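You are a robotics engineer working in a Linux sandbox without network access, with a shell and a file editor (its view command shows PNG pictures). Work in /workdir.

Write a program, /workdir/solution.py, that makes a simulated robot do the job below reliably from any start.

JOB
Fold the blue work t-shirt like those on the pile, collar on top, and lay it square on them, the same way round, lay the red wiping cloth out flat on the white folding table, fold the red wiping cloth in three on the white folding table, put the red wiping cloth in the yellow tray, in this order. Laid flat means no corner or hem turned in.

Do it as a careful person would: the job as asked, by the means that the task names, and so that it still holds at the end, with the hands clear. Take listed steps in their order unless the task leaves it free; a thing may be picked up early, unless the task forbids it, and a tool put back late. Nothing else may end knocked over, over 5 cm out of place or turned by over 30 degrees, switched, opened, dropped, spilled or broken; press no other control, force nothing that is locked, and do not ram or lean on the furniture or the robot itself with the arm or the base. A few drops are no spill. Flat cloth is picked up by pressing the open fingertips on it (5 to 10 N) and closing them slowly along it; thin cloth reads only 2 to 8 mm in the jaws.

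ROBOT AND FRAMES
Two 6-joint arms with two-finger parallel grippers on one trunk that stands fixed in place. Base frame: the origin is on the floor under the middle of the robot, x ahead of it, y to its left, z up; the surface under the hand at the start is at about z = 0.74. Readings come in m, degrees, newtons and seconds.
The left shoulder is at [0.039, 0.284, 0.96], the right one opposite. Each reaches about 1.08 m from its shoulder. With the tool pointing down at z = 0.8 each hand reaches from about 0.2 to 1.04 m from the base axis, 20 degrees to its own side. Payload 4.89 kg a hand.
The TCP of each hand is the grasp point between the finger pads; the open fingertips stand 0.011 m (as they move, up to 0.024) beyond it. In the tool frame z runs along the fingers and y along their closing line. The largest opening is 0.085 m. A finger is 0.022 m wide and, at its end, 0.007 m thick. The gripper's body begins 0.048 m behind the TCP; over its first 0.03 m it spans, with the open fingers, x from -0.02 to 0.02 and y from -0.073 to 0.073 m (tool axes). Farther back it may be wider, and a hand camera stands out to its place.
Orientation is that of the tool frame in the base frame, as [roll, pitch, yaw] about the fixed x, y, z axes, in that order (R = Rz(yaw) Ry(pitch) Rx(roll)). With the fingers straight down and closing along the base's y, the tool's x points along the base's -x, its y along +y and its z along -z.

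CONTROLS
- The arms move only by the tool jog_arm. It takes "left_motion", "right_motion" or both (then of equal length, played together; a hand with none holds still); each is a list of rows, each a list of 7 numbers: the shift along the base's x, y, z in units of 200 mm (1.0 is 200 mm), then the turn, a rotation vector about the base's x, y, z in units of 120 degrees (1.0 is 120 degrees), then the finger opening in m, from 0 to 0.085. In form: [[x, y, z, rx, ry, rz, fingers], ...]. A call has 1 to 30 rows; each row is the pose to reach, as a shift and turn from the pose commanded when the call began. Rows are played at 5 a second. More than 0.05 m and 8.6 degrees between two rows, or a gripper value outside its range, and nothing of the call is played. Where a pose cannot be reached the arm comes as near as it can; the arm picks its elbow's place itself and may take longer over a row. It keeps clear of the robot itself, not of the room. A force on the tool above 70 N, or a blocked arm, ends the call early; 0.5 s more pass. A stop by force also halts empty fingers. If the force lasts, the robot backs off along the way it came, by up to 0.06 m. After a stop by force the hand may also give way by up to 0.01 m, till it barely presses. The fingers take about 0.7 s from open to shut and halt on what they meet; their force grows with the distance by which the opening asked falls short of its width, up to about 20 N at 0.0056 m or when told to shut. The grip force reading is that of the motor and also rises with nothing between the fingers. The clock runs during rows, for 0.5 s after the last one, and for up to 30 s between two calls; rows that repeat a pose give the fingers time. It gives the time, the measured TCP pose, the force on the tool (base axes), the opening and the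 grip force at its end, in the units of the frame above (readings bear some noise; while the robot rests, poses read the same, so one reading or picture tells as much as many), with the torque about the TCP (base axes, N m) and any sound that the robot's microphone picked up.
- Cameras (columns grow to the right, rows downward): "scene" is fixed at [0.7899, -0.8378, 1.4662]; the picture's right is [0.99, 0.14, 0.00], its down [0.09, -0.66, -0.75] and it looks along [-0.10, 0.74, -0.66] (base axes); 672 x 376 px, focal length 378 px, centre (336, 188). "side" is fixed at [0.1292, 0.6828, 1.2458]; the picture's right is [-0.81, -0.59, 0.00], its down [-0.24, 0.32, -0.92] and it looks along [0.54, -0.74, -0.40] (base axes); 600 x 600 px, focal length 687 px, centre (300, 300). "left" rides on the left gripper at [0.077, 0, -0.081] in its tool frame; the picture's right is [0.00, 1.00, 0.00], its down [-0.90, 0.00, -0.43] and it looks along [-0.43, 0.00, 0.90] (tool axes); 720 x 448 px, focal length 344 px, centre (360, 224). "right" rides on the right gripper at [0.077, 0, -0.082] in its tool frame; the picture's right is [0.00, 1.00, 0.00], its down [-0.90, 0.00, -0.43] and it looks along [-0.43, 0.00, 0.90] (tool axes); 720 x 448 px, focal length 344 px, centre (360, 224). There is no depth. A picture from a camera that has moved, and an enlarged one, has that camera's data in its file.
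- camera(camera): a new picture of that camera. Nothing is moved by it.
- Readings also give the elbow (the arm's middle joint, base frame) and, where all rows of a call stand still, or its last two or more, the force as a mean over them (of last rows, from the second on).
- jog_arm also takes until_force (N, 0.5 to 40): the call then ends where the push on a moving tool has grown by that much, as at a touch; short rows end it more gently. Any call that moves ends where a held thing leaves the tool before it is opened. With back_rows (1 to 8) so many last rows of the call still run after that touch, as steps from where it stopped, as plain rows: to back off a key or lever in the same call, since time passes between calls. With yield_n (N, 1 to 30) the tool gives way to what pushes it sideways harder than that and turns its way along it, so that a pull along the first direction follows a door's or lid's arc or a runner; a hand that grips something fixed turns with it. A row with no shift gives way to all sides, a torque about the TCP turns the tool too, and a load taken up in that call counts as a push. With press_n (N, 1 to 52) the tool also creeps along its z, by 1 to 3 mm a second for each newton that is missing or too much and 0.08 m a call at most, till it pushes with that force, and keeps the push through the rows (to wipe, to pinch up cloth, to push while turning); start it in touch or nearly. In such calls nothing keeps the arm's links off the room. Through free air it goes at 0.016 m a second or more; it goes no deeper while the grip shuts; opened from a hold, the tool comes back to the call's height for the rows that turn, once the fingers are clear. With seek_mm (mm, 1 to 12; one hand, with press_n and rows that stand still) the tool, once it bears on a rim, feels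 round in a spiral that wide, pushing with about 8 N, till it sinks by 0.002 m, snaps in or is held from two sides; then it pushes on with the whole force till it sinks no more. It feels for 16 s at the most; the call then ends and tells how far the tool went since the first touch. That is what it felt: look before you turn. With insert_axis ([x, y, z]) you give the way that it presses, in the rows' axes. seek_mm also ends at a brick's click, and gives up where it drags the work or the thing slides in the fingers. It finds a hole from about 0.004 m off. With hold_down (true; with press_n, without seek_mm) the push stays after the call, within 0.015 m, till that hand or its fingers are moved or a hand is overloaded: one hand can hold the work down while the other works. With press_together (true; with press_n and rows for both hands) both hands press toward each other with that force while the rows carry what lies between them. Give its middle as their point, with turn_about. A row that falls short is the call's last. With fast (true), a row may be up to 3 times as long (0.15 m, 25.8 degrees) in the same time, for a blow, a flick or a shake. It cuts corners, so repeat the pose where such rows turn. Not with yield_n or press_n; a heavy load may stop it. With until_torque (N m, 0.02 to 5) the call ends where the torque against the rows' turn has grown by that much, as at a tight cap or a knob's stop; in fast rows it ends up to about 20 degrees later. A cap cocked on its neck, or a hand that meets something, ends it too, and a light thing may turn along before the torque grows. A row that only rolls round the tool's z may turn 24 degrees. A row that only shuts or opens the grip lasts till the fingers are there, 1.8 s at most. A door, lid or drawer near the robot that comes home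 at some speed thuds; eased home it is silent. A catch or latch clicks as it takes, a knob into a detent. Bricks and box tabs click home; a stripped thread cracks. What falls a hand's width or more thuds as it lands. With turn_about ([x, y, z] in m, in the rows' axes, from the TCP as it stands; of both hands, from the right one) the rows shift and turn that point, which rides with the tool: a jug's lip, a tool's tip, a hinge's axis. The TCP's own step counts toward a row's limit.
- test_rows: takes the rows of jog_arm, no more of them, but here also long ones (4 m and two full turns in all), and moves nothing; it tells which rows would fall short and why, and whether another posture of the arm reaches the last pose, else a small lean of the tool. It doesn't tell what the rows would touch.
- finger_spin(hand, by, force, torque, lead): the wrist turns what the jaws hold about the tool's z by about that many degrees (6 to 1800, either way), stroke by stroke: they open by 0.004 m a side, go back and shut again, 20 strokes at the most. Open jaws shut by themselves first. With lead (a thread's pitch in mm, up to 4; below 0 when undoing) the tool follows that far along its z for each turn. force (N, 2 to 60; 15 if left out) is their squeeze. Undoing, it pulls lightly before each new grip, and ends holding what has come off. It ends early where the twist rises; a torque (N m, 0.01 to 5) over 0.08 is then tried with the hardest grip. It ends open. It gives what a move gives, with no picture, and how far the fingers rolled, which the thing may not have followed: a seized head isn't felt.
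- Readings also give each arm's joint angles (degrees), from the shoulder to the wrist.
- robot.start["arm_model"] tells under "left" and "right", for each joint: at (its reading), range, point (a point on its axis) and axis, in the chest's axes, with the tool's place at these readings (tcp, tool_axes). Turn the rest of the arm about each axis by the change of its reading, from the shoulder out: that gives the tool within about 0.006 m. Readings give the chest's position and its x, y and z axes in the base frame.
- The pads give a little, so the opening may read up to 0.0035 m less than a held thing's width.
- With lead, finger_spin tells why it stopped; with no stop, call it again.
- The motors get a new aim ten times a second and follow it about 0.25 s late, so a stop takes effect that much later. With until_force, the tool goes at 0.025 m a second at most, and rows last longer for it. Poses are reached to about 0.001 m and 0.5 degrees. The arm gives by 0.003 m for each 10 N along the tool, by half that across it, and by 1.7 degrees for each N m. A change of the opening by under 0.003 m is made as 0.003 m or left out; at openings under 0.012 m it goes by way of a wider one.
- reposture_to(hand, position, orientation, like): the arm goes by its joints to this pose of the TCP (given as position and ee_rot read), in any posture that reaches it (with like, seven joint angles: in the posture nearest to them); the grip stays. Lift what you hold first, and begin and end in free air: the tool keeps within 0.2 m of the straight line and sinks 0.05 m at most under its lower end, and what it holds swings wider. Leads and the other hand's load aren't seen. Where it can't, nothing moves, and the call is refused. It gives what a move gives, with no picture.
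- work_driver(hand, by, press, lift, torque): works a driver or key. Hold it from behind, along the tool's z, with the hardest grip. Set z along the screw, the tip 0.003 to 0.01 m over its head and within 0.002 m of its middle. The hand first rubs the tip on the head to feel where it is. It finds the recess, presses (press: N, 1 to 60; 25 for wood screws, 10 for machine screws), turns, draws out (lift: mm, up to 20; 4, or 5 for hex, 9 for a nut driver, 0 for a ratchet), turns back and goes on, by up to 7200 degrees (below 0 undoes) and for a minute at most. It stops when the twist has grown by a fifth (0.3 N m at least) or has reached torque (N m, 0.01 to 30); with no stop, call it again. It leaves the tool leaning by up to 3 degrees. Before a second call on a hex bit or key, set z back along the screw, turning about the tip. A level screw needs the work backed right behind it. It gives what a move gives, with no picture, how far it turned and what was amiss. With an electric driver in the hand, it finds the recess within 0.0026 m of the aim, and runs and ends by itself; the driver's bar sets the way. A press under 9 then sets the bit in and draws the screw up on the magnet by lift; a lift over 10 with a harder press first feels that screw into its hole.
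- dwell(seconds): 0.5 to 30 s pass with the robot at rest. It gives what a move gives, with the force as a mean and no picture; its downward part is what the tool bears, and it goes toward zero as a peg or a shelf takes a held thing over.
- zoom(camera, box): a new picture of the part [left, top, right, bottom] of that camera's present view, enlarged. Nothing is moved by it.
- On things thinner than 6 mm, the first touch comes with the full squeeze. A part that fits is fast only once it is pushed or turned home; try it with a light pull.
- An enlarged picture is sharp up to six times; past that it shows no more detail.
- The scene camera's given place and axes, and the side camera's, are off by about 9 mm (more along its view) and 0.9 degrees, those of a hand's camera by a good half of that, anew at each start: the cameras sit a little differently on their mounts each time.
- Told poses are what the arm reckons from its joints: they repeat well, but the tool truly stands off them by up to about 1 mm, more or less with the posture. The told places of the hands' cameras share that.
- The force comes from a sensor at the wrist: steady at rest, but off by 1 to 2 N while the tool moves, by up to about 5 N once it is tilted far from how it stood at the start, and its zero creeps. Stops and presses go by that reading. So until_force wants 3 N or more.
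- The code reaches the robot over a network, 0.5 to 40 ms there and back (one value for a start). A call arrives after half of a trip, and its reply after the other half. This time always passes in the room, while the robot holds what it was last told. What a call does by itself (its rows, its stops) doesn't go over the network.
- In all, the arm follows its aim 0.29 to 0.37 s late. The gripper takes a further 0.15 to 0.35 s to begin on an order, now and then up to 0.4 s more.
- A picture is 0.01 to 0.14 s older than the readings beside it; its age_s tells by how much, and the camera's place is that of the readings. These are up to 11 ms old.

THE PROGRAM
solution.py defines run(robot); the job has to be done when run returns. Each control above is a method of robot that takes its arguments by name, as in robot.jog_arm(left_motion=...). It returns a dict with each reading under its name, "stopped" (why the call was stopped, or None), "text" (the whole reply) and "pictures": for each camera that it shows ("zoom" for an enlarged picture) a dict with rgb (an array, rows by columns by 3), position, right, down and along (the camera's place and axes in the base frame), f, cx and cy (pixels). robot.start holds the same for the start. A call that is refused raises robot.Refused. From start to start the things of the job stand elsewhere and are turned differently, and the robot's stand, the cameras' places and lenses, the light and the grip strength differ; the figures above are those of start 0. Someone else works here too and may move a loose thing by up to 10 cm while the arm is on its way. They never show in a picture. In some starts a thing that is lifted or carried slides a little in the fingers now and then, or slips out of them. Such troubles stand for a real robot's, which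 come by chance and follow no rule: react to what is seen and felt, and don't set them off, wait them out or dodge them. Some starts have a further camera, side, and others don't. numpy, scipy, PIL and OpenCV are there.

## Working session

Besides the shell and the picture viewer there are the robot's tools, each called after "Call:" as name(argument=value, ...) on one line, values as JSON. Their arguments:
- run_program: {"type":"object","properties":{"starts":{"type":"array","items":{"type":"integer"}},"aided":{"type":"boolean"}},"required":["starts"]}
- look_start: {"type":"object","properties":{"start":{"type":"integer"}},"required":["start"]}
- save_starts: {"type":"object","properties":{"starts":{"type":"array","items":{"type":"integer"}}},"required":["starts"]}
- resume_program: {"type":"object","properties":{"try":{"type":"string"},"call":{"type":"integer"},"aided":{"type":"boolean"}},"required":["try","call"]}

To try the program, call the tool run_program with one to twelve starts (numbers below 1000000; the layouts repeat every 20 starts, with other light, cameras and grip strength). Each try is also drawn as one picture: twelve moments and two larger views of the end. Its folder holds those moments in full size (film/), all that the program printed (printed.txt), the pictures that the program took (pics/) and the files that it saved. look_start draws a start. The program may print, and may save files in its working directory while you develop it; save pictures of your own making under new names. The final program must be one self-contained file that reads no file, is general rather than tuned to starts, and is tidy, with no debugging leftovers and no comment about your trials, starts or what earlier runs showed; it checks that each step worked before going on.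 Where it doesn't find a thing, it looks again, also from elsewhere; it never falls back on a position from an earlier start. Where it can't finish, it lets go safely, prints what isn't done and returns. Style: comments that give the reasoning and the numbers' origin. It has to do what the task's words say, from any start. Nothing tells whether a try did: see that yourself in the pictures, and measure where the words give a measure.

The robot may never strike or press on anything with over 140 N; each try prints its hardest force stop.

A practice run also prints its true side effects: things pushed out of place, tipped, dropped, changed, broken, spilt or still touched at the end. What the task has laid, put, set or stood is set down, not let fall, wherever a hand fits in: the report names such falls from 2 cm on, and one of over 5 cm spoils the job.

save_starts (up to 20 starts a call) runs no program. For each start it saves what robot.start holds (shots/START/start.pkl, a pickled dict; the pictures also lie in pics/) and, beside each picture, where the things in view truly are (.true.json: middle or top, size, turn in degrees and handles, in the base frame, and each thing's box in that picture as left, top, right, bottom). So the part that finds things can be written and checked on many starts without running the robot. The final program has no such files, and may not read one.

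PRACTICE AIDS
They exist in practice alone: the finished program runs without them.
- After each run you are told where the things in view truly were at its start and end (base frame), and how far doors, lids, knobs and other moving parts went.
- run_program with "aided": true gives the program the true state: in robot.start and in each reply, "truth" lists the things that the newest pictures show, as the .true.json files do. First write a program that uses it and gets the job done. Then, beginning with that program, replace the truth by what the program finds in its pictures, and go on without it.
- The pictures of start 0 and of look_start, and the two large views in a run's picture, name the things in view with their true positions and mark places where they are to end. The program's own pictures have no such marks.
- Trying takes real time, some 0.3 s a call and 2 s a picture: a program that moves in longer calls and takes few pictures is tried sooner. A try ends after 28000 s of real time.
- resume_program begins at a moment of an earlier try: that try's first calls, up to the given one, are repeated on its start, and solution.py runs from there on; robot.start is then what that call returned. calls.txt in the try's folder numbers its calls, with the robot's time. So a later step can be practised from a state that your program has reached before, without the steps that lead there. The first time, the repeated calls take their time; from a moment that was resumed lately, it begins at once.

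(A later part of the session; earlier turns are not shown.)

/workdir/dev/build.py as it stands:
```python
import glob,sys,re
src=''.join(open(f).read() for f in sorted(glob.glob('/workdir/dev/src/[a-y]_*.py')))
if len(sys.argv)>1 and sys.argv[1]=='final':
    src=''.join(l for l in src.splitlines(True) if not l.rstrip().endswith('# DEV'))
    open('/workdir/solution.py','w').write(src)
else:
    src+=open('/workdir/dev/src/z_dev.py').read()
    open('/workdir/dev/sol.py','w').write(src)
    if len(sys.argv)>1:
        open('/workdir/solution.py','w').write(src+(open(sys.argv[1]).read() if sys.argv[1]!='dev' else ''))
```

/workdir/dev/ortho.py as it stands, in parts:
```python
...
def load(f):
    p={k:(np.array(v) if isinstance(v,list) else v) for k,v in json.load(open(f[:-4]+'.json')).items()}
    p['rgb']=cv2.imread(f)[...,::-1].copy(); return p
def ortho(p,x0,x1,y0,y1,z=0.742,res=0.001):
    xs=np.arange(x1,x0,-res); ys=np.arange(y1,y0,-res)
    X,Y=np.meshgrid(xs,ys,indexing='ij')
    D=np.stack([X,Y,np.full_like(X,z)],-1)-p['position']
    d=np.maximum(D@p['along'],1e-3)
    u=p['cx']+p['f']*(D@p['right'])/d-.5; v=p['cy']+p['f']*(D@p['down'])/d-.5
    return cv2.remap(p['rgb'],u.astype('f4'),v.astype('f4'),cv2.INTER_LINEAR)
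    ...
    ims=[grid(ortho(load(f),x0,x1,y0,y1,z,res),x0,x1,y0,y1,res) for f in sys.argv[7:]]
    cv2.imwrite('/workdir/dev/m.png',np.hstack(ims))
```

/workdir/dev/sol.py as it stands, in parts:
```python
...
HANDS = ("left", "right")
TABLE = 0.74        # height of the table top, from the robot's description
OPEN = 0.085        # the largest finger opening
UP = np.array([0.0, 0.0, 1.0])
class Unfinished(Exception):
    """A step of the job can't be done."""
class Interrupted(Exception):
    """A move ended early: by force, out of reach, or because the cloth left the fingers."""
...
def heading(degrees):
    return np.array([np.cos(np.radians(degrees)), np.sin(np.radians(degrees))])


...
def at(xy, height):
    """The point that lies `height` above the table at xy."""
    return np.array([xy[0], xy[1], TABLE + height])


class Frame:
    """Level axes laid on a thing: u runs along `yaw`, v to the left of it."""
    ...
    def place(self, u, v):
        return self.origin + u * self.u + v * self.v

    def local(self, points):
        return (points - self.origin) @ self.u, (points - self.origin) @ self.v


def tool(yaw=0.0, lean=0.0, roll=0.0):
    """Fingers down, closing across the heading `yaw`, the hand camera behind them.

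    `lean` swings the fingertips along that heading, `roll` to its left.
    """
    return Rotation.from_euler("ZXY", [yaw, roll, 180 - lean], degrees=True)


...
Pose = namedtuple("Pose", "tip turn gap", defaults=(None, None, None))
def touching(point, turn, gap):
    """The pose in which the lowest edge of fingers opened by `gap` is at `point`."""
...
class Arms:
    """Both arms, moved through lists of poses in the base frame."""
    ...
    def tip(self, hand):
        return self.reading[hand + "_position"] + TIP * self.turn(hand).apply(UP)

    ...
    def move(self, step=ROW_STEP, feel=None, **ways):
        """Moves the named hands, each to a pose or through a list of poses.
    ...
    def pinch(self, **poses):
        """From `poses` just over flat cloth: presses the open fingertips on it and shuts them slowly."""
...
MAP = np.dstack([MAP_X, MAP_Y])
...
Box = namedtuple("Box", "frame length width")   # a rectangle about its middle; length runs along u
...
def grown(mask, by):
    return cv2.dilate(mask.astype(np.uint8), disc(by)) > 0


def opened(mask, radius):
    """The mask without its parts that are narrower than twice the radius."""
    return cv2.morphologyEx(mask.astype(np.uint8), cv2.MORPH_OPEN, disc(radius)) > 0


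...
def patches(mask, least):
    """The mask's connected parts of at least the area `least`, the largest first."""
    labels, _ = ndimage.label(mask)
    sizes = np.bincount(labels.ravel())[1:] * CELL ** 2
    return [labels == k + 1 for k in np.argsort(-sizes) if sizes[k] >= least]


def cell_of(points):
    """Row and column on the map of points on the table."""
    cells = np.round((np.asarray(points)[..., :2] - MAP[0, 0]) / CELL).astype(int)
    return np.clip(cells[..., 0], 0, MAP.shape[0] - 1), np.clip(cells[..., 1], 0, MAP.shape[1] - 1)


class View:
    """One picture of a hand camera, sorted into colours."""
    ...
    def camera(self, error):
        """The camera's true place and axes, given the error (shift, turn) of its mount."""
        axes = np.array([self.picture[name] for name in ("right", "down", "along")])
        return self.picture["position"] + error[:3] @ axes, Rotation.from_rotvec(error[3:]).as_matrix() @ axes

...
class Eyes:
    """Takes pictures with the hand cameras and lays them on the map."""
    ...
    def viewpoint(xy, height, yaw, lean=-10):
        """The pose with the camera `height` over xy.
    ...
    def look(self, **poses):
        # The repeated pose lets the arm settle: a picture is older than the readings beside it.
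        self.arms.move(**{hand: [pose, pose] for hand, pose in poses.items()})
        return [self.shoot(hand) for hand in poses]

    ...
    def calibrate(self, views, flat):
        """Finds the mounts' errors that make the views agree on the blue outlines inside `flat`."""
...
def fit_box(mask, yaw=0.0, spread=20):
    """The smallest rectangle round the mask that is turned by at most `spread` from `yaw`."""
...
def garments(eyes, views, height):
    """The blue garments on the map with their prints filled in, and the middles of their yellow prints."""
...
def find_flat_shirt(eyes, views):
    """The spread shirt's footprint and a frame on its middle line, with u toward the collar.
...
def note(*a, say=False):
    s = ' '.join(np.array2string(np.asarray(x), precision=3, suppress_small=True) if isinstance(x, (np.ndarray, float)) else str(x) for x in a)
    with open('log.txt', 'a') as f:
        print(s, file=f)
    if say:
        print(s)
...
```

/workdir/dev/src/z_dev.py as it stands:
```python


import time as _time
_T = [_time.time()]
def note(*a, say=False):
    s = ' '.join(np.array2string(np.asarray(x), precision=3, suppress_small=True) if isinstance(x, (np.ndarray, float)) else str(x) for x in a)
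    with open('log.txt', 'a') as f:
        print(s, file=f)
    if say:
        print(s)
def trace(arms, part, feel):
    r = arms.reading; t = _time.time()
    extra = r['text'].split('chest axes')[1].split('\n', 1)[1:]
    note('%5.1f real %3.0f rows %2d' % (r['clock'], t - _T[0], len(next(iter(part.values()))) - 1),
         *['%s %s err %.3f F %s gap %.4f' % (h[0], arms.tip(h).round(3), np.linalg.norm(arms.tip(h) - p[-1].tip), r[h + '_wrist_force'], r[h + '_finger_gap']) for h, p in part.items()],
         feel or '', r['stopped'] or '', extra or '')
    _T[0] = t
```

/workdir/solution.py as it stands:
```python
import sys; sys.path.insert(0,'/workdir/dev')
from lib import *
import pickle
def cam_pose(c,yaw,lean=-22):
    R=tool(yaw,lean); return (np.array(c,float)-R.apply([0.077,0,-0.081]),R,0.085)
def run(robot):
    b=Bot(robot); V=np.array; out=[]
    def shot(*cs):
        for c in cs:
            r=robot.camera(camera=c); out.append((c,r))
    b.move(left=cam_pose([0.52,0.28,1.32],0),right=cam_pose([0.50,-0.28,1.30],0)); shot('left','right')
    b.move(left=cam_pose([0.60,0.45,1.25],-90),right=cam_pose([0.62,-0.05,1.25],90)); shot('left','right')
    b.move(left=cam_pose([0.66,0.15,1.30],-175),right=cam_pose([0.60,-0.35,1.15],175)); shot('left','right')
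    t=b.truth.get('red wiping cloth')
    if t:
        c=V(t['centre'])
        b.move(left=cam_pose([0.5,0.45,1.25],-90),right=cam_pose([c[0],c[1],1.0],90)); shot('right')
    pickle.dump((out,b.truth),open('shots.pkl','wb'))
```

```bash
cd /workdir; cat > dev/src/c_shirt.py <<'EOF'


# ---------------------------------------------------------------------------- the shirt

FRINGE = 0.003      # a colour's outline falls about a pixel and half a cell inside the true edge
PILE_RIM = 0.03     # height of the pile's outline; seen from above, 1 cm of error is 2 % in size
# Both hands can serve a pile here: the right arm reaches over its far edge, and at its near edge the
# left hand stays clear of its own shoulder, which is at y = 0.42.
PILE_X, PILE_Y = 0.545, 0.43
RIGHT_REST = Pose(np.array([0.38, -0.28, TABLE + 0.25]), tool(), OPEN)


def survey(eyes):
    """Six views of the table, three from each camera, turned so that the mounts' errors show."""
    views = []
    for yaw, left, right in ((0, (0.48, 0.30), (0.48, -0.25)),
                             (80, (0.62, 0.45), (0.62, -0.08)),
                             (155, (0.74, 0.22), (0.72, -0.28))):
        views += eyes.look(left=eyes.viewpoint(left, 0.56, -yaw, -15), right=eyes.viewpoint(right, 0.56, yaw, -15))
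    return views


def find_pile(eyes, views, shirt=None):
    """The pile's rectangle; `shirt` is a footprint to leave out."""
    whole, prints = garments(eyes, views, PILE_RIM)
    if shirt is not None:
        whole &= ~shirt
    for patch in patches(opened(whole, 0.015), 0.05):
        box = fit_box(patch)
        if box.length < 0.5 and any(patch[cell_of(middle)] for middle in prints):
            return Box(box.frame, box.length + 2 * FRINGE, box.width + 2 * FRINGE)
    return None


def look_at_pile(eyes, near, shirt=None):
    for height in (0.5, 0.58):
        views = eyes.look(left=eyes.viewpoint(near, height, -90))
        pile = find_pile(eyes, views, shirt)
        if pile:
            note('pile', pile.frame.origin, pile.frame.yaw, pile.length, pile.width)  # DEV
            return pile
    raise Unfinished("the pile can't be seen")


class Outline:
    """A shirt that lies along the frame's u axis, measured from its footprint."""

    def __init__(self, mask, frame):
        self.mask, self.frame = mask, frame
        self.u, self.v = frame.local(MAP[mask])
        self.hem = np.percentile(self.u, 0.5) - FRINGE
        self.top = self.u.max()

    def edge(self, side, u):
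        """v of the left (side 1) or right (side -1) edge at u."""
        return side * (np.max(side * self.v[abs(self.u - u) < 0.01]) + FRINGE)

    def ends(self, v):
        """u of the hem and of the shoulder on the lengthwise line at v."""
        line = self.u[abs(self.v - v) < 0.006]
        return line.min() - FRINGE, line.max() + FRINGE


def look_at_shirt(eyes, shirt, pile):
    """The shirt as it lies now; the frame's middle line runs through its print."""
    middle = shirt.frame.place((shirt.hem + shirt.top) / 2, 0.03)
    views = eyes.look(left=eyes.viewpoint(middle, 0.56, -90, -13), right=RIGHT_REST)[:1]
    whole, prints = garments(eyes, views, 0.004)
    u, v = pile.frame.local(MAP)
    whole &= (abs(u) > pile.length / 2 + 0.015) | (abs(v) > pile.width / 2 + 0.015)
    mask = patches(opened(whole, 0.006), 0.1)[0]
    middle = [point for point in prints if mask[cell_of(point)]][0]
    now = Outline(mask, Frame(middle, shirt.frame.yaw))
    note('shirt', middle, 'hem', now.hem, 'top', now.top, 'edges', np.array([[now.edge(s, now.hem + k) for k in (0.03, 0.15, 0.3, 0.45, 0.55, 0.62)] for s in (-1, 1)]), say=True)  # DEV
    return now


def tuck_side(arms, shirt, side, near_v, far_v, draw=0.0):
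    """Folds one side under, along the line from near_v at the hem to far_v at the shoulder.

    Both ends of the line are pinched, raised inward at 45 degrees till the flap hangs free, and
    brought back the same way: the flap is laid down first and the body on it, so the print stays on
    top and the shirt never has to be turned over. Then the shirt is drawn outward by `draw`.
    """
    frame = shirt.frame
    near = at(frame.place(shirt.ends(near_v)[0] + 0.03, near_v), 0.005)
    far = at(frame.place(shirt.ends(far_v)[1] - 0.04, far_v), 0.005)
    along, outward = np.r_[frame.u, 0], side * np.r_[frame.v, 0]

    # The hands lean apart along the line and roll apart across it, so that the arms pass each other.
    def far_turn(roll):
        return tool(frame.yaw, 30, roll)

    def near_turn(roll):
        return tool(frame.yaw, -30, roll)

    def station(far_in, far_up, far_roll, near_in, near_up, near_roll):
        a, b = far - far_in * outward + far_up * UP, near - near_in * outward + near_up * UP
        across = (a - b) - ((a - b) @ along) * along
        spare = np.sqrt((np.linalg.norm(far - near) + 0.004) ** 2 - across @ across) - (a - b) @ along
        return Pose(a + spare / 2 * along, far_turn(far_roll)), Pose(b - spare / 2 * along, near_turn(near_roll))

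    left, right = touching(far, far_turn(0), 0.05), touching(near, near_turn(0), 0.05)
    arms.move(left=[left._replace(tip=far + [-0.15, 0.05, 0.3]), Pose(), left._replace(tip=left.tip + 0.03 * UP)],
              right=[right._replace(tip=near + [0, -0.08, 0.06]), right._replace(tip=right.tip + 0.02 * UP), Pose()])
    if not arms.pinch(left=left, right=right):
        raise Interrupted("the pinch is empty")
    far[2], near[2] = arms.tip("left")[2], arms.tip("right")[2]
    # The flap is 0.23 m wide at the sleeve and 0.11 m at the hem.
    way = [station(0.02, 0.04, -10, 0.015, 0.03, 20),
           station(0.08, 0.10, -25, 0.06, 0.07, 45),
           station(0.21, 0.23, -30, 0.14, 0.15, 45),
           station(0.08, 0.10, -30, 0.07, 0.075, 45 if side < 0 else 25)]
    last_rolls = (-10, 25) if side < 0 else (-25, 0)
    for inward in {0.02, 0.02 - draw}:
        pass
    way.append(station(0.02, 0.02, last_rolls[0], 0.02, 0.02, last_rolls[1]))
    if draw > 0.005:
        way.append(station(0.02 - draw, 0.02, last_rolls[0], 0.02 - draw, 0.02, last_rolls[1]))
    arms.move(step=0.04, left=[pair[0] for pair in way], right=[pair[1] for pair in way])
    far, near = arms.tip("left"), arms.tip("right")
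    loose = [Pose(gap=0.035)] * 2
    arms.move(left=loose + [Pose(far + 0.02 * outward + 0.08 * UP), Pose(far + [-0.1, 0.03, 0.2])],
              right=loose + [Pose(near + 0.01 * outward + 0.035 * UP), Pose(near + [0, -0.15, 0.1])])


def draw_pile(arms, eyes, pile, goal, shirt):
    """Slides the pile to `goal` with the open fingertips pressed on it. Returns it and its height."""
    height = None
    for _ in range(4):
        shift = goal - pile.frame.origin
        if height and abs(shift[0]) < 0.025 and -0.015 < shift[1] < 0.03:
            break
        # The fingertips creep over the cloth by about a fifth of their way.
        stroke = shift * min(1.2, 0.2 / max(np.linalg.norm(shift), 1e-3))
        start = pile.frame.origin - 0.08 * stroke
        over = touching(at(start, (height or 0.05) + 0.012), tool(-90), OPEN)
        arms.move(left=[over._replace(tip=over.tip + 0.06 * UP), over])
        arms.move(feel=dict(until_force=5), left=Pose(over.tip - 0.05 * UP))
        height = arms.tip("left")[2] - touching(at(start, 0), tool(-90), OPEN).tip[2] + 0.002
        note('height', height)  # DEV
        arms.move(step=0.02, feel=dict(press_n=8), left=Pose(arms.tip("left") + np.r_[stroke, 0]))
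        arms.move(left=Pose(arms.tip("left") + 0.04 * UP))
        pile = look_at_pile(eyes, pile.frame.origin + stroke / 1.2, grown(shirt.mask, 0.004))
    return pile, height


def lay_on_pile(arms, strip, pile, height):
    """Lifts the strip by its middle, so that it hangs doubled, and lays it on the pile toward the robot."""
    frame = strip.frame
    fold = strip.top - pile.length - 0.013
    middle = (strip.edge(1, fold) + strip.edge(-1, fold)) / 2
    spread = pile.width / 2 - 0.038
    grips = {"left": touching(at(frame.place(fold, middle + spread), 0.009), tool(frame.yaw - 90), 0.06),
             "right": touching(at(frame.place(fold, middle - spread), 0.009), tool(frame.yaw + 90, 30), 0.06)}
    arms.move(**{hand: [pose._replace(tip=pose.tip + 0.12 * UP), pose._replace(tip=pose.tip + 0.03 * UP)]
                 for hand, pose in grips.items()})
    if not arms.pinch(**grips):
        raise Interrupted("the pinch is empty")
    sides = {hand: frame.local(arms.tip(hand)[:2])[1] - middle for hand in HANDS}

    def station(base, u, v, up, roll):
        # The right hand points forward as it rises: only so does its arm reach that far.
        return (Pose(at(base.place(u, v + sides["left"] + 0.002), up), tool(base.yaw - 90)),
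                Pose(at(base.place(u, v + sides["right"] - 0.002), up), tool(base.yaw + 90, 30, -roll)))

    far = pile.length / 2 + 0.004
    ahead = min(0.2, 0.76 - frame.place(fold, 0)[0])
    way = [station(frame, fold + 0.01, middle, 0.04, 0),
           station(frame, fold + ahead, middle, 0.37, 45),
           station(frame, fold + ahead, middle, height + 0.39, 50),
           station(pile.frame, far, 0, height + 0.39, 55)]
    arms.move(step=0.04, left=[pair[0] for pair in way], right=[pair[1] for pair in way])
    arms.robot.camera(camera='side') if 'side' in arms.robot.start['pictures'] else 0  # DEV
    way = [station(pile.frame, far, 0, height + 0.365, 55),
           station(pile.frame, far - 0.04, 0, height + 0.315, 50),
           station(pile.frame, far - 0.2, 0, height + 0.165, 25),
           station(pile.frame, -pile.length / 2 + 0.016, 0, height + 0.018, 0)]
    arms.move(step=0.04, left=[pair[0] for pair in way], right=[pair[1] for pair in way])
    back = np.r_[-0.015 * pile.frame.u, 0.08]
    arms.move(**{hand: [Pose(gap=0.035)] * 2 + [Pose(arms.tip(hand) + 0.005 * UP), Pose(arms.tip(hand) + back)]
                 for hand in HANDS})
    arms.move(right=RIGHT_REST, left=Pose(arms.tip("left") + [0.1, 0, 0.1]))


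def push_pile(arms, pile, yaw, distance):
    """Pushes the pile along the heading `yaw` with the open fingertips against its foot."""
    ahead = heading(yaw)
    reach = abs(ahead @ pile.frame.u) * pile.length / 2 + abs(ahead @ pile.frame.v) * pile.width / 2
    # Leaning 15 degrees, the fingers touch only the bottom shirt, and the camera stands over the pile.
    turn = tool((yaw + 360) % 360 - 180, -15)
    start = touching(at(pile.frame.origin - (reach + 0.035) * ahead, 0.005), turn, OPEN)
    end = start.tip + np.r_[(distance + 0.035 - 0.008) * ahead, 0]
    arms.move(left=[start._replace(tip=start.tip + 0.12 * UP), start])
    arms.move(step=0.02, left=Pose(end))
    arms.move(left=[Pose(end - np.r_[0.02 * ahead, 0]), Pose(end + np.r_[-0.03 * ahead, 0.12])])


def return_pile(arms, eyes, pile, home):
    for _ in range(5):
        u, v = home.local(pile.frame.origin)
        if u > 0.015:
            yaw, distance = home.yaw + 180, u
        elif v < -0.015:
            yaw, distance = home.yaw + 90, -v
        else:
            break
        push_pile(arms, pile, yaw, distance)
        pile = look_at_pile(eyes, pile.frame.origin + distance * heading(yaw))
    return pile


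def fold_shirt(arms, eyes):
    views = survey(eyes)
    mask, frame = find_flat_shirt(eyes, views)
    others = opened(garments(eyes, views, 0.002)[0] & ~grown(mask, 0.01), 0.02)
    eyes.calibrate(views, grown(mask, 0.03) & ~grown(others, 0.04))
    shirt = Outline(*find_flat_shirt(eyes, views))
    pile = find_pile(eyes, views, shirt.mask)
    note('shirt', shirt.frame.origin, shirt.frame.yaw, shirt.hem, shirt.top, 'pile', pile.frame.origin, pile.frame.yaw, pile.length, pile.width, say=True)  # DEV
    half = pile.width / 2
    draw = np.clip(shirt.frame.origin[1] + 3 * half - half + 0.02 - PILE_Y - 0.02, 0, 0.105)
    arms.move(left=eyes.viewpoint((0.6, 0.3), 0.5, -60), right=eyes.viewpoint((0.5, -0.25), 0.45, 60))
    tuck_side(arms, shirt, -1, -half + 0.003, -half + 0.008, draw)
    shirt = look_at_shirt(eyes, shirt, pile)
    tuck_side(arms, shirt, 1, shirt.edge(-1, shirt.hem + 0.04) + 2 * half - 0.006, half - 0.008)
    shirt = look_at_shirt(eyes, shirt, pile)
    pile = look_at_pile(eyes, pile.frame.origin, grown(shirt.mask, 0.004))
    home = pile.frame
    beside = MAP[shirt.mask]
    beside = beside[abs(beside[:, 0] - PILE_X) < pile.length / 2, 1].max() + half + 0.025
    goal = np.array([max(PILE_X, home.origin[0]), max(beside, PILE_Y)])
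    pile, height = draw_pile(arms, eyes, pile, goal, shirt)
    lay_on_pile(arms, shirt, pile, height)
    note('before', pile.frame.origin, pile.frame.yaw, pile.length, pile.width, say=True)  # DEV
    pile = look_at_pile(eyes, pile.frame.origin)
    note('after', pile.frame.origin, pile.frame.yaw, pile.length, pile.width, say=True)  # DEV
    pile = return_pile(arms, eyes, pile, home)
    note('home', home.origin, home.yaw, 'now', pile.frame.origin, pile.frame.yaw, say=True)  # DEV
EOF
sed -i '/for inward in {0.02/,+1d' dev/src/c_shirt.py
cat > dev/e1.py <<'EOF'
def run(robot):
    arms = Arms(robot); eyes = Eyes(arms)
    try:
        fold_shirt(arms, eyes)
    except Exception:
        import traceback; print(traceback.format_exc()[-900:])
    note('errors', repr({h: list(map(float, e.round(5))) for h, e in eyes.error.items()}))
EOF
python3 dev/build.py dev/e1.py; cat > dev/t_pile.py <<'EOF'
import sys; sys.path.insert(0,'/workdir/dev')
from sol import *
import pickle,time
for s in [0,1,2,3,4,5,8,9,12,13,15,19]:
    out,truth=pickle.load(open(f'runs/010_start{s}/shots.pkl','rb'))
    views=[View(c,r['pictures'][c]) for c,r in out[:6]]
    eyes=Eyes(None)
    mask, frame = find_flat_shirt(eyes, views)
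    others = opened(garments(eyes, views, 0.002)[0] & ~grown(mask, 0.01), 0.02)
    eyes.calibrate(views, grown(mask, 0.03) & ~grown(others, 0.04))
    shirt = Outline(*find_flat_shirt(eyes, views))
    pile = find_pile(eyes, views, shirt.mask)
    t=truth.get('folded blue t-shirt_top')
    print(s,shirt.frame.origin.round(3),'%.3f %.3f'%(shirt.hem,shirt.top),np.round(shirt.ends(0.135),3),pile.frame.origin.round(3),pile.frame.yaw,'%.3f %.3f'%(pile.length,pile.width),t and (t['centre'],t['yaw']))
EOF
python3 dev/t_pile.py
```

```text
0 [0.772 0.209] -0.471 0.226 [-0.473  0.203] [0.491 0.643] 2.25 0.359 0.294 None
1 [0.722 0.109] -0.471 0.224 [-0.473  0.201] [0.449 0.555] 0.0 0.358 0.289 None
2 [0.722 0.161] -0.471 0.224 [-0.475  0.201] [0.441 0.554] 2.75 0.360 0.290 None
3 [0.772 0.26 ] -0.473 0.218 [-0.475  0.205] [0.501 0.699] 1.75 0.359 0.279 None
4 [0.722 0.159] -0.471 0.226 [-0.475  0.201] [0.445 0.61 ] -1.75 0.363 0.293 None
5 [0.724 0.159] -0.471 0.224 [-0.473  0.201] [0.435 0.581] 1.0 0.361 0.290 None
8 [0.724 0.061] -0.473 0.226 [-0.477  0.203] [0.44  0.476] 3.75 0.363 0.290 None
9 [0.672 0.111] -0.473 0.228 [-0.475  0.203] [0.39  0.535] 1.0 0.365 0.288 None
12 [0.822 0.208] -0.471 0.224 [-0.475  0.201] [0.535 0.65 ] -0.5 0.359 0.291 ([0.539, 0.655, 0.769], -90.0)
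13 [0.672 0.111] -0.472 0.225 [-0.476  0.202] [0.376 0.545] 0.75 0.365 0.288 None
15 [0.773 0.21 ] -0.472 0.227 [-0.474  0.204] [0.511 0.665] -1.0 0.360 0.292 None
19 [0.67  0.109] -0.471 0.224 [-0.473  0.201] [0.374 0.554] 1.0 0.362 0.285 None
```

Call:
run_program(starts=[3,19,12], aided=true)

```text
start 3: the program ran to its end; ended at 165 s after 75 calls; force stops 0; side effects: none; picture: runs/011_start3/film.png
truly, at the start (base frame, m): blue work t-shirt middle [0.668, 0.26, 0.742], its own corners (two of the hem, then the upper outer ends) [[0.301, 0.509, 0.742], [0.301, 0.011, 0.742], [0.85, -0.102, 0.741], [0.85, 0.622, 0.741]], the middle of its top edge [0.982, 0.26, 0.742], 100% lying open; red wiping cloth middle [0.532, -0.11, 0.757], its own corners [[0.472, -0.055, 0.741], [0.426, -0.146, 0.741], [0.664, -0.157, 0.773], [0.528, 0.0, 0.741]], 33% lying open; white folding table top [0.655, 0.262, 0.74], turned 90.0 degrees; wiper tray top [0.805, -0.245, 0.744], turned -90.0 degrees; yellow tray middle [0.805, -0.245, 0.755], turned -90.0 degrees; green lead middle [0.521, -0.51, 0.743]
truly, at the end (base frame, m): blue work t-shirt middle [0.478, 0.692, 0.789], its own corners (two of the hem, then the upper outer ends) [[0.619, 0.839, 0.774], [0.624, 0.595, 0.784], [0.564, 0.694, 0.786], [0.578, 0.736, 0.791]], the middle of its top edge [0.664, 0.691, 0.781], 32% lying open; red wiping cloth middle [0.532, -0.11, 0.757], its own corners [[0.472, -0.055, 0.741], [0.426, -0.146, 0.741], [0.664, -0.157, 0.773], [0.528, 0.0, 0.741]], 33% lying open; white folding table top [0.655, 0.262, 0.74], turned 90.0 degrees; wiper tray top [0.805, -0.245, 0.744], turned -90.0 degrees; green plug middle [0.411, -0.478, 0.747],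 turned 90.0 degrees; green plug middle [0.411, -0.542, 0.747], turned 90.0 degrees; folded blue t-shirt middle [0.502, 0.691, 0.769], turned -88.0 degrees; green lead middle [0.521, -0.51, 0.743]; folded blue t-shirt middle [0.508, 0.694, 0.75], turned -90.0 degrees; yellow plug middle [0.411, -0.638, 0.747], turned 90.0 degrees
shirt [0.773 0.26 ] 0. -0.472 0.223 pile [0.499 0.699] 3.75 0.36 0.283
shirt [0.772 0.152] hem -0.471 top 0.222 edges [[-0.133 -0.137 -0.131 -0.135 -0.135 -0.107]
 [ 0.247  0.249  0.249  0.337  0.335  0.257]]
shirt [0.779 0.158] hem -0.47 top 0.221 edges [[-0.133 -0.135 -0.133 -0.135 -0.129 -0.129]
 [ 0.155  0.149  0.145  0.141  0.143  0.143]]
before [0.545 0.483] 0. 0.358 0.274
after [0.541 0.469] -1. 0.39 0.315
home [0.499 0.705] 0. now [0.491 0.684] 0.

start 19: the program ran to its end; ended at 141 s after 60 calls; force stops 0; side effects: none; picture: runs/011_start19/film.png
truly, at the start (base frame, m): blue work t-shirt middle [0.568, 0.11, 0.742], its own corners (two of the hem, then the upper outer ends) [[0.201, 0.359, 0.742], [0.201, -0.139, 0.742], [0.75, -0.252, 0.741], [0.75, 0.472, 0.741]], the middle of its top edge [0.882, 0.11, 0.742], 100% lying open; red wiping cloth middle [0.432, -0.26, 0.757], its own corners [[0.372, -0.205, 0.741], [0.326, -0.296, 0.741], [0.564, -0.307, 0.773], [0.428, -0.15, 0.741]], 33% lying open; white folding table top [0.555, 0.112, 0.74], turned 90.0 degrees; wiper tray top [0.705, -0.395, 0.744], turned -90.0 degrees; yellow tray middle [0.705, -0.395, 0.755], turned -90.0 degrees
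truly, at the end (base frame, m): blue work t-shirt middle [0.349, 0.552, 0.792], its own corners (two of the hem, then the upper outer ends) [[0.481, 0.658, 0.784], [0.482, 0.486, 0.789], [0.426, 0.536, 0.784], [0.45, 0.587, 0.79]], the middle of its top edge [0.539, 0.551, 0.781], 31% lying open; red wiping cloth middle [0.432, -0.26, 0.757], its own corners [[0.372, -0.205, 0.741], [0.326, -0.296, 0.741], [0.564, -0.307, 0.773], [0.428, -0.15, 0.741]], 33% lying open; white folding table top [0.555, 0.112, 0.74], turned 90.0 degrees; wiper tray top [0.705, -0.395, 0.744], turned -90.0 degrees; folded blue t-shirt middle [0.375, 0.548, 0.769], turned -88.0 degrees; folded blue t-shirt middle [0.379, 0.552, 0.75], turned -91.0 degrees; yellow tray middle [0.705, -0.395, 0.755], turned -90.0 degrees; green plug middle [0.311, -0.628, 0.747], turned 90.0 degrees
shirt [0.67 0.11] 0.25 -0.47 0.224 pile [0.376 0.553] 0. 0.364 0.29
shirt [0.672 0.087] hem -0.464 top 0.22 edges [[-0.136 -0.132 -0.133 -0.136 -0.142 -0.141]
 [ 0.242  0.244  0.245  0.25   0.25   0.24 ]]
shirt [0.68  0.093] hem -0.47 top 0.216 edges [[-0.13  -0.133 -0.139 -0.138 -0.14  -0.139]
 [ 0.146  0.139  0.139  0.136  0.142  0.145]]
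before [0.541 0.433] 1.75 0.355 0.278
after [0.534 0.425] 0. 0.388 0.302
home [0.37  0.553] 0.5 now [0.363 0.54 ] 0.

start 12: the program ran to its end; ended at 165 s after 75 calls; force stops 0; side effects: none; picture: runs/011_start12/film.png
truly, at the start (base frame, m): blue work t-shirt middle [0.718, 0.21, 0.742], its own corners (two of the hem, then the upper outer ends) [[0.351, 0.459, 0.742], [0.351, -0.039, 0.742], [0.9, -0.152, 0.741], [0.9, 0.572, 0.741]], the middle of its top edge [1.032, 0.21, 0.742], 100% lying open; red wiping cloth middle [0.582, -0.16, 0.757], its own corners [[0.522, -0.105, 0.741], [0.476, -0.196, 0.741], [0.714, -0.207, 0.773], [0.578, -0.05, 0.741]], 33% lying open; white folding table top [0.705, 0.212, 0.74], turned 90.0 degrees; wiper tray top [0.855, -0.295, 0.744], turned -90.0 degrees; yellow tray middle [0.855, -0.295, 0.755], turned -90.0 degrees; folded blue t-shirt middle [0.539, 0.655, 0.769], turned -90.0 degrees; green lead middle [0.571, -0.56, 0.743]; green plug middle [0.461, -0.528, 0.747], turned 90.0 degrees; folded blue t-shirt middle [0.545, 0.661, 0.75], turned -93.0 degrees
truly, at the end (base frame, m): blue work t-shirt middle [0.529, 0.637, 0.79], its own corners (two of the hem, then the upper outer ends) [[0.659, 0.721, 0.785], [0.67, 0.545, 0.793], [0.632, 0.627, 0.785], [0.615, 0.637, 0.786]], the middle of its top edge [0.714, 0.639, 0.781], 31% lying open; red wiping cloth middle [0.582, -0.16, 0.757], its own corners [[0.522, -0.105, 0.741], [0.476, -0.196, 0.741], [0.714, -0.207, 0.773], [0.578, -0.05, 0.741]], 33% lying open; white folding table top [0.705, 0.212, 0.74], turned 90.0 degrees; wiper tray top [0.855, -0.295, 0.744], turned -90.0 degrees; green plug middle [0.461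, -0.528, 0.747], turned 90.0 degrees; folded blue t-shirt middle [0.547, 0.631, 0.769], turned -90.0 degrees; folded blue t-shirt middle [0.553, 0.636, 0.75], turned -92.0 degrees; green plug middle [0.461, -0.592, 0.747], turned 90.0 degrees; green lead middle [0.571, -0.56, 0.743]
shirt [0.822 0.209] 0.25 -0.47 0.225 pile [0.533 0.648] 1.25 0.358 0.296
shirt [0.822 0.127] hem -0.468 top 0.223 edges [[-0.146 -0.137 -0.137 -0.138 -0.142 -0.115]
 [ 0.254  0.253  0.251  0.32   0.32   0.257]]
shirt [0.828 0.138] hem -0.468 top 0.217 edges [[-0.131 -0.136 -0.139 -0.139 -0.144 -0.146]
 [ 0.145  0.136  0.133  0.133  0.14   0.14 ]]
before [0.546 0.453] 0. 0.356 0.286
after [0.54 0.44] 0. 0.384 0.324
home [0.534 0.653] 0. now [0.54  0.632] 0.
```

```bash
cd /workdir; cut -c1-230 runs/011_start3/log.txt; ls runs/011_start3/pics/*.png | tr '\n' ' '
```

```text
  2.1 real   2 rows  7 l [0.527 0.299 1.178] err 0.001 F [-0.3, 0.8, 0.4] gap 0.0853 r [ 0.527 -0.25   1.178] err 0.000 F [0.7, -1.0, 0.7] gap 0.0853   
  5.0 real   3 rows 11 l [0.628 0.405 1.178] err 0.001 F [0.3, 0.5, 0.2] gap 0.0853 r [ 0.628 -0.034  1.178] err 0.001 F [0.2, -1.1, 0.4] gap 0.0853   
  8.0 real   3 rows 11 l [0.698 0.199 1.179] err 0.001 F [-0.4, 0.6, -0.4] gap 0.0853 r [ 0.677 -0.259  1.179] err 0.001 F [-1.5, -0.2, -0.4] gap 0.0853   
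shirt [0.773 0.26 ] 0. -0.472 0.223 pile [0.499 0.699] 3.75 0.36 0.283
 13.3 real   6 rows 12 l [0.629 0.251 1.123] err 0.001 F [0.3, 0.6, 0.0] gap 0.0853 r [ 0.529 -0.2    1.073] err 0.001 F [0.0, -0.9, 0.2] gap 0.0853   
 17.8 real   3 rows 19 l [0.937 0.126 0.777] err 0.000 F [-0.3, 0.1, 0.4] gap 0.0499 r [0.324 0.121 0.767] err 0.001 F [0.6, -2.5, 2.2] gap 0.0505   
 18.8 real   2 rows  2 l [0.937 0.127 0.747] err 0.001 F [-0.4, 0.7, 0.3] gap 0.0499 r [0.326 0.122 0.747] err 0.001 F [1.0, -1.7, 2.0] gap 0.0505   
 27.4 real  63 rows  6 l [0.937 0.126 0.746] err 0.001 F [-1.8, 1.5, 7.6] gap 0.0065 r [0.326 0.122 0.747] err 0.001 F [2.4, -0.7, 6.6] gap 0.0065 {'press_n': 7, 'insert_axis': [0, 0, -1]}  
 33.5 real  45 rows 23 l [0.937 0.043 0.762] err 0.005 F [-1.2, 0.5, -0.1] gap 0.0059 r [0.324 0.036 0.765] err 0.002 F [1.6, -1.5, 1.4] gap 0.0043   
 37.2 real  14 rows  8 l [0.837 0.072 0.961] err 0.001 F [-0.7, 0.7, 0.1] gap 0.0353 r [ 0.324 -0.114  0.865] err 0.000 F [0.8, -2.0, 1.4] gap 0.0353   
 40.6 real   2 rows 14 l [0.649 0.239 1.181] err 0.001 F [-0.3, 0.8, 0.1] gap 0.0849 r [ 0.38 -0.28  0.99] err 0.001 F [-1.0, 0.2, 0.2] gap 0.0849   
shirt [0.772 0.152] hem -0.471 top 0.222 edges [[-0.133 -0.137 -0.131 -0.135 -0.135 -0.107]
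 [ 0.247  0.249  0.249  0.337  0.335  0.257]]
 45.8 real   5 rows 22 l [0.932 0.285 0.776] err 0.001 F [-0.6, 0.5, -0.1] gap 0.0508 r [0.325 0.307 0.766] err 0.001 F [0.6, -1.7, 0.9] gap 0.0505   
 46.9 real   3 rows  2 l [0.934 0.286 0.747] err 0.001 F [-0.4, 0.4, 0.0] gap 0.0508 r [0.325 0.308 0.748] err 0.001 F [0.6, -2.1, 2.6] gap 0.0505   
 55.5 real  59 rows  6 l [0.934 0.286 0.747] err 0.001 F [-1.6, 1.1, 6.3] gap 0.0043 r [0.326 0.308 0.746] err 0.002 F [0.3, -2.8, 8.2] gap 0.0040 {'press_n': 7, 'insert_axis': [0, 0, -1]}  
 60.5 real  35 rows 21 l [0.932 0.266 0.763] err 0.005 F [-0.3, -0.2, 0.2] gap 0.0043 r [0.324 0.288 0.764] err 0.002 F [1.4, -1.0, 1.4] gap 0.0037   
 63.5 real  11 rows  8 l [0.832 0.296 0.963] err 0.000 F [-0.2, 0.4, 0.0] gap 0.0353 r [0.324 0.137 0.864] err 0.001 F [1.0, -0.8, 2.0] gap 0.0357   
 67.2 real   2 rows 15 l [0.647 0.131 1.18 ] err 0.000 F [0.0, 0.8, -0.1] gap 0.0849 r [ 0.38  -0.279  0.99 ] err 0.001 F [-0.2, -0.1, -0.4] gap 0.0853   
shirt [0.779 0.158] hem -0.47 top 0.221 edges [[-0.133 -0.135 -0.133 -0.135 -0.129 -0.129]
 [ 0.155  0.149  0.145  0.141  0.143  0.143]]
 70.7 real   4 rows 13 l [0.499 0.641 1.123] err 0.000 F [-0.1, 0.5, 0.2] gap 0.0849   
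pile [0.499 0.705] 0. 0.358 0.274
 73.3 real   3 rows  9 l [0.496 0.721 0.789] err 0.001 F [-0.3, 0.4, 0.5] gap 0.0849   
 75.2 real   1 rows  2 l [0.496 0.721 0.765] err 0.027 F [-0.5, 0.6, 0.3] gap 0.0849 {'until_force': 5} stopped in row 2 (left hand): the force on the tool changed by as much as was asked; the commanded pose now lies on the row's 
height 0.041
 77.8 real   3 rows 10 l [0.536 0.525 0.76 ] err 0.005 F [-0.7, 4.0, 5.6] gap 0.0856 {'press_n': 8}  
 78.7 real   1 rows  1 l [0.535 0.524 0.797] err 0.003 F [-0.5, 0.8, 0.1] gap 0.0849   
 81.1 real   2 rows  9 l [0.532 0.484 1.123] err 0.001 F [-0.7, 0.4, 0.0] gap 0.0849   
pile [0.53  0.552] -0.5 0.358 0.267
 83.8 real   3 rows  9 l [0.529 0.559 0.779] err 0.000 F [-0.5, 0.1, 0.5] gap 0.0849   
 85.4 real   2 rows  2 l [0.529 0.559 0.764] err 0.035 F [-0.2, -0.1, 0.6] gap 0.0849 {'until_force': 5} stopped in row 2 (left hand): the force on the tool changed by as much as was asked; the commanded pose now lies on the row's
height 0.039
 87.0 real   2 rows  5 l [0.547 0.469 0.76 ] err 0.004 F [-0.4, 3.9, 5.1] gap 0.0853 {'press_n': 8}  
 87.8 real   1 rows  1 l [0.547 0.468 0.799] err 0.002 F [-0.5, 0.4, 0.1] gap 0.0849   
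 90.3 real   2 rows  9 l [0.544 0.42  1.123] err 0.001 F [-0.3, 0.8, 0.1] gap 0.0849   
pile [0.545 0.483] 0. 0.358 0.274
 94.5 real   4 rows 14 l [0.63  0.262 0.773] err 0.001 F [-0.2, 0.7, 0.2] gap 0.0620 r [0.629 0.067 0.779] err 0.000 F [-0.8, -0.1, -0.4] gap 0.0592   
 96.4 real   8 rows  2 l [0.63  0.262 0.743] err 0.001 F [-0.3, 0.6, 0.3] gap 0.0601 r [0.63  0.067 0.75 ] err 0.001 F [-1.7, -0.9, 0.5] gap 0.0592   
104.6 real  78 rows  6 l [0.63  0.262 0.744] err 0.001 F [0.5, -0.1, 6.8] gap 0.0068 r [0.63  0.067 0.749] err 0.001 F [-1.6, -1.5, 6.7] gap 0.0077 {'press_n': 7, 'insert_axis': [0, 0, -1]}  
110.5 real  46 rows 21 l [0.727 0.584 1.165] err 0.004 F [-0.4, 0.9, -0.4] gap 0.0068 r [0.727 0.385 1.166] err 0.003 F [-3.4, 0.2, -3.6] gap 0.0071   
114.3 real  29 rows 15 l [0.382 0.584 0.799] err 0.002 F [0.5, 0.2, 0.3] gap 0.0068 r [0.382 0.385 0.798] err 0.001 F [0.5, -0.4, 1.7] gap 0.0071   
116.4 real  13 rows  5 l [0.367 0.584 0.878] err 0.001 F [0.2, 0.9, -0.4] gap 0.0347 r [0.367 0.385 0.877] err 0.001 F [-1.5, -0.8, -0.5] gap 0.0353   
120.0 real   3 rows 15 r [ 0.38  -0.279  0.99 ] err 0.001 F [0.0, 0.1, -0.7] gap 0.0849 l [0.467 0.584 0.978] err 0.001 F [0.1, 0.8, -0.2] gap 0.0347   
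before [0.545 0.483] 0. 0.358 0.274
122.0 real   1 rows  7 l [0.545 0.426 1.123] err 0.000 F [-0.2, 1.0, 0.2] gap 0.0853   
pile [0.541 0.469] -1. 0.39 0.315
after [0.541 0.469] -1. 0.39 0.315
125.7 real   3 rows 14 l [0.77  0.47  0.735] err 0.001 F [0.1, 1.0, 0.6] gap 0.0853   
127.1 real   5 rows  4 l [0.701 0.47  0.735] err 0.001 F [1.2, 1.0, -0.1] gap 0.0853   
128.5 real   3 rows  4 l [0.73  0.469 0.854] err 0.001 F [0.0, 1.1, 0.1] gap 0.0853   
131.6 real   2 rows 12 l [0.499 0.412 1.123] err 0.000 F [-0.1, 0.4, -0.4] gap 0.0853   
pile [0.496 0.463] -1. 0.39 0.306
134.4 real   2 rows 10 l [0.496 0.275 0.735] err 0.000 F [-0.1, 0.8, 0.1] gap 0.0853   
137.8 real  19 rows 14 l [0.496 0.544 0.735] err 0.001 F [-0.1, -0.9, 0.1] gap 0.0853   
139.3 real   7 rows  4 l [0.495 0.514 0.855] err 0.000 F [-0.2, 0.8, -0.6] gap 0.0853   
141.5 real   1 rows  8 l [0.495 0.647 1.123] err 0.001 F [-0.2, 0.7, -0.3] gap 0.0853   
pile [0.492 0.685] 0. 0.391 0.327
144.3 real   3 rows 10 l [0.492 0.49  0.734] err 0.001 F [0.1, 0.7, -0.3] gap 0.0853   
145.6 real   2 rows  3 l [0.491 0.537 0.735] err 0.001 F [-0.1, 0.1, 0.0] gap 0.0853   
147.0 real   2 rows  4 l [0.491 0.507 0.855] err 0.000 F [-0.1, 0.8, -0.5] gap 0.0853   
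149.2 real   1 rows  8 l [0.492 0.647 1.123] err 0.001 F [0.0, 0.2, -0.4] gap 0.0853   
pile [0.491 0.683] 0. 0.39 0.326
152.1 real   3 rows 10 l [0.491 0.489 0.735] err 0.000 F [0.2, 0.7, 0.1] gap 0.0853   
153.3 real   3 rows  3 l [0.491 0.538 0.735] err 0.001 F [-0.2, 0.7, -0.4] gap 0.0853   
154.7 real   2 rows  4 l [0.49  0.507 0.855] err 0.001 F [-0.1, 0.8, -0.4] gap 0.0853   
157.0 real   1 rows  8 l [0.491 0.648 1.123] err 0.001 F [-0.1, 0.8, -0.5] gap 0.0853   
pile [0.491 0.685] 0. 0.39 0.33
159.8 real   3 rows 10 l [0.492 0.488 0.735] err 0.001 F [0.1, 0.8, 0.1] gap 0.0853   
161.1 real   2 rows  3 l [0.491 0.535 0.735] err 0.000 F [-0.2, 0.4, -0.2] gap 0.0853   
162.5 real   2 rows  4 l [0.491 0.506 0.854] err 0.001 F [-0.1, 0.5, -0.4] gap 0.0853   
164.7 real   1 rows  8 l [0.491 0.647 1.123] err 0.001 F [0.4, 0.7, -0.4] gap 0.0853   
pile [0.491 0.684] 0. 0.39 0.328
home [0.499 0.705] 0. now [0.491 0.684] 0.
errors {'left': [-0.00061, -0.00135, 0.01476, 0.00577, 0.00651, -0.00509], 'right': [-0.00113, 0.00638, 0.00396, -0.00735, 0.00466, -0.00398]}
runs/011_start3/pics/000_left.png runs/011_start3/pics/000_right.png runs/011_start3/pics/000_scene.png runs/011_start3/pics/000_side.png runs/011_start3/pics/002_left.png runs/011_start3/pics/003_right.png runs/011_start3/pics/006_left.png runs/011_start3/pics/007_right.png runs/011_start3/pics/009_left.png runs/011_start3/pics/010_right.png runs/011_start3/pics/023_left.png runs/011_start3/pics/024_right.png runs/011_start3/pics/035_left.png runs/011_start3/pics/036_right.png runs/011_start3/pics/038_left.png runs/011_start3/pics/046_left.png runs/011_start3/pics/054_left.png runs/011_start3/pics/062_side.png runs/011_start3/pics/068_left.png runs/011_start3/pics/074_left.png runs/011_start3/pics/081_left.png runs/011_start3/pics/087_left.png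 runs/011_start3/pics/092_left.png runs/011_start3/pics/098_left.png 
```

View /workdir/runs/011_start3/film.png

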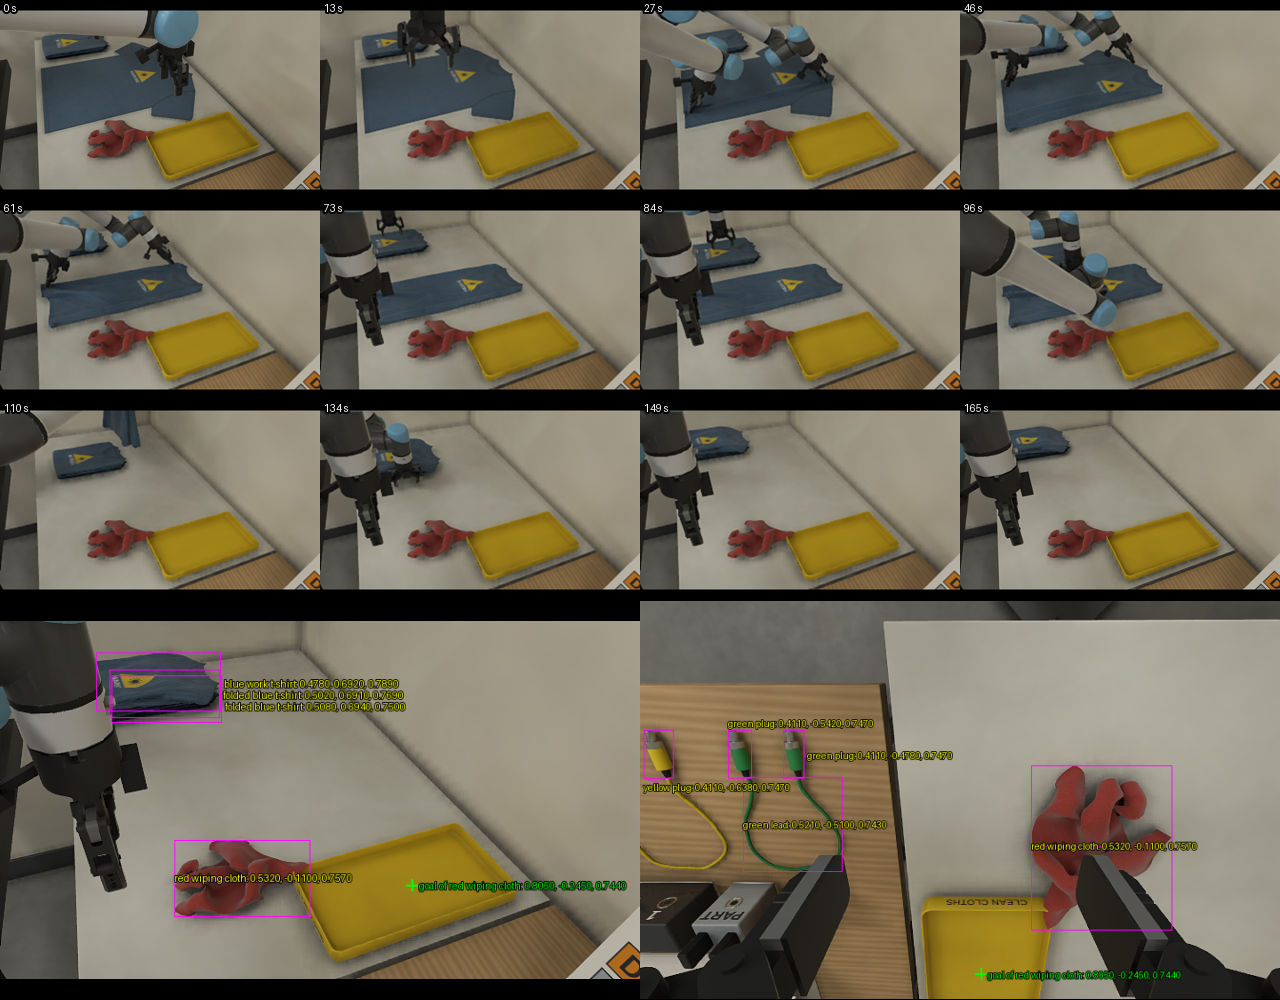

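```bash
cd /workdir; cat > dev/oview.py <<'EOF'
"""oview.py z half res cols file:cx:cy ...   calibrated ortho crops"""
import sys,re,os; sys.path.insert(0,'/workdir/dev')
from ortho import load
import numpy as np,cv2
from scipy.spatial.transform import Rotation
def errs(f):
    d=os.path.dirname(os.path.dirname(f))
    try: return eval([l for l in open(d+'/log.txt') if l.startswith('errors')][-1][7:])
    except Exception: return {'left':[0]*6,'right':[0]*6}
def crop(f,cx,cy,z,half,res,box=None,hy=None):
    p=load(f); e=np.array(errs(f).get(f[:-4].split('_')[-1],[0]*6))
    A=np.array([p['right'],p['down'],p['along']]); pos=p['position']+e[:3]@A; A=Rotation.from_rotvec(e[3:]).as_matrix()@A
    hy=hy or half
    X,Y=np.meshgrid(np.arange(cx+half,cx-half+1e-9,-res),np.arange(cy+hy,cy-hy+1e-9,-res),indexing='ij')
    D=(np.dstack([X,Y,np.full_like(X,z)])-pos)@A.T
    u=p['cx']-.5+p['f']*D[...,0]/D[...,2]; v=p['cy']-.5+p['f']*D[...,1]/D[...,2]
    im=cv2.remap(p['rgb'],u.astype('f4'),v.astype('f4'),cv2.INTER_CUBIC)[...,::-1]
    im=np.clip(im*(225/np.percentile(im,97)),0,255); im=(255*(im/255.)**0.85).astype(np.uint8).copy()
    if box:
        L,W,yaw=box; c,s=np.cos(np.radians(yaw)),np.sin(np.radians(yaw))
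        pts=[((hy-(a*L/2*s+b*W/2*c))/res,(half-(a*L/2*c-b*W/2*s))/res) for a,b in((1,1),(1,-1),(-1,-1),(-1,1))]
        cv2.polylines(im,[np.round(pts).astype(np.int32)],True,(0,0,255),1)
    cv2.putText(im,f.split('/')[-3]+' '+os.path.basename(f)[:-4],(3,14),0,0.45,(0,0,160),1)
    return im
def sheet(ims,cols):
    h=max(i.shape[0] for i in ims); w=max(i.shape[1] for i in ims)
    ims=[np.pad(i,((0,h-i.shape[0]),(0,w-i.shape[1]),(0,0))) for i in ims]
    while len(ims)%cols: ims.append(ims[0]*0)
    cv2.imwrite('/workdir/dev/m.png',np.vstack([np.hstack(ims[i:i+cols]) for i in range(0,len(ims),cols)]))
EOF
ls runs/011_start19/pics/*left.png runs/011_start12/pics/*left.png | tr '\n' ' '; python3 - <<'EOF'
import sys,glob; sys.path.insert(0,'/workdir/dev')
from oview import *
ims=[]
for s,b,e,st in [(3,(0.549,0.483,0),(0.502,0.691,2),(0.65,0.16)),(19,(0.545,0.433,1.75),(0.375,0.548,2),(0.56,0.09)),(12,(0.55,0.453,0),(0.547,0.631,0),(0.7,0.14))]:
    fs=sorted(glob.glob(f'runs/011_start{s}/pics/*left.png'))
    i=[k for k,f in enumerate(fs)]
    ims.append(crop(fs[5],*st,0.745,0.4,0.0016,hy=0.3))
    k=9
    ims.append(crop(fs[k-1],b[0],b[1],0.775,0.25,0.001,(0.372,0.286,b[2]),0.22))
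    ims.append(crop(fs[k],b[0],b[1],0.785,0.25,0.001,(0.372,0.286,b[2]),0.22))
    ims.append(crop(fs[-1],e[0],e[1],0.785,0.25,0.001,(0.372,0.286,e[2]),0.22))
sheet(ims,4)
EOF
```

```text
runs/011_start12/pics/000_left.png runs/011_start12/pics/002_left.png runs/011_start12/pics/006_left.png runs/011_start12/pics/009_left.png runs/011_start12/pics/023_left.png runs/011_start12/pics/034_left.png runs/011_start12/pics/038_left.png runs/011_start12/pics/045_left.png runs/011_start12/pics/053_left.png runs/011_start12/pics/067_left.png runs/011_start12/pics/074_left.png runs/011_start12/pics/080_left.png runs/011_start12/pics/086_left.png runs/011_start12/pics/092_left.png runs/011_start12/pics/097_left.png runs/011_start19/pics/000_left.png runs/011_start19/pics/002_left.png runs/011_start19/pics/006_left.png runs/011_start19/pics/009_left.png runs/011_start19/pics/022_left.png runs/011_start19/pics/033_left.png runs/011_start19/pics/037_left.png runs/011_start19/pics/044_left.png runs/011_start19/pics/052_left.png runs/011_start19/pics/066_left.png runs/011_start19/pics/073_left.png runs/011_start19/pics/079_left.png 
```

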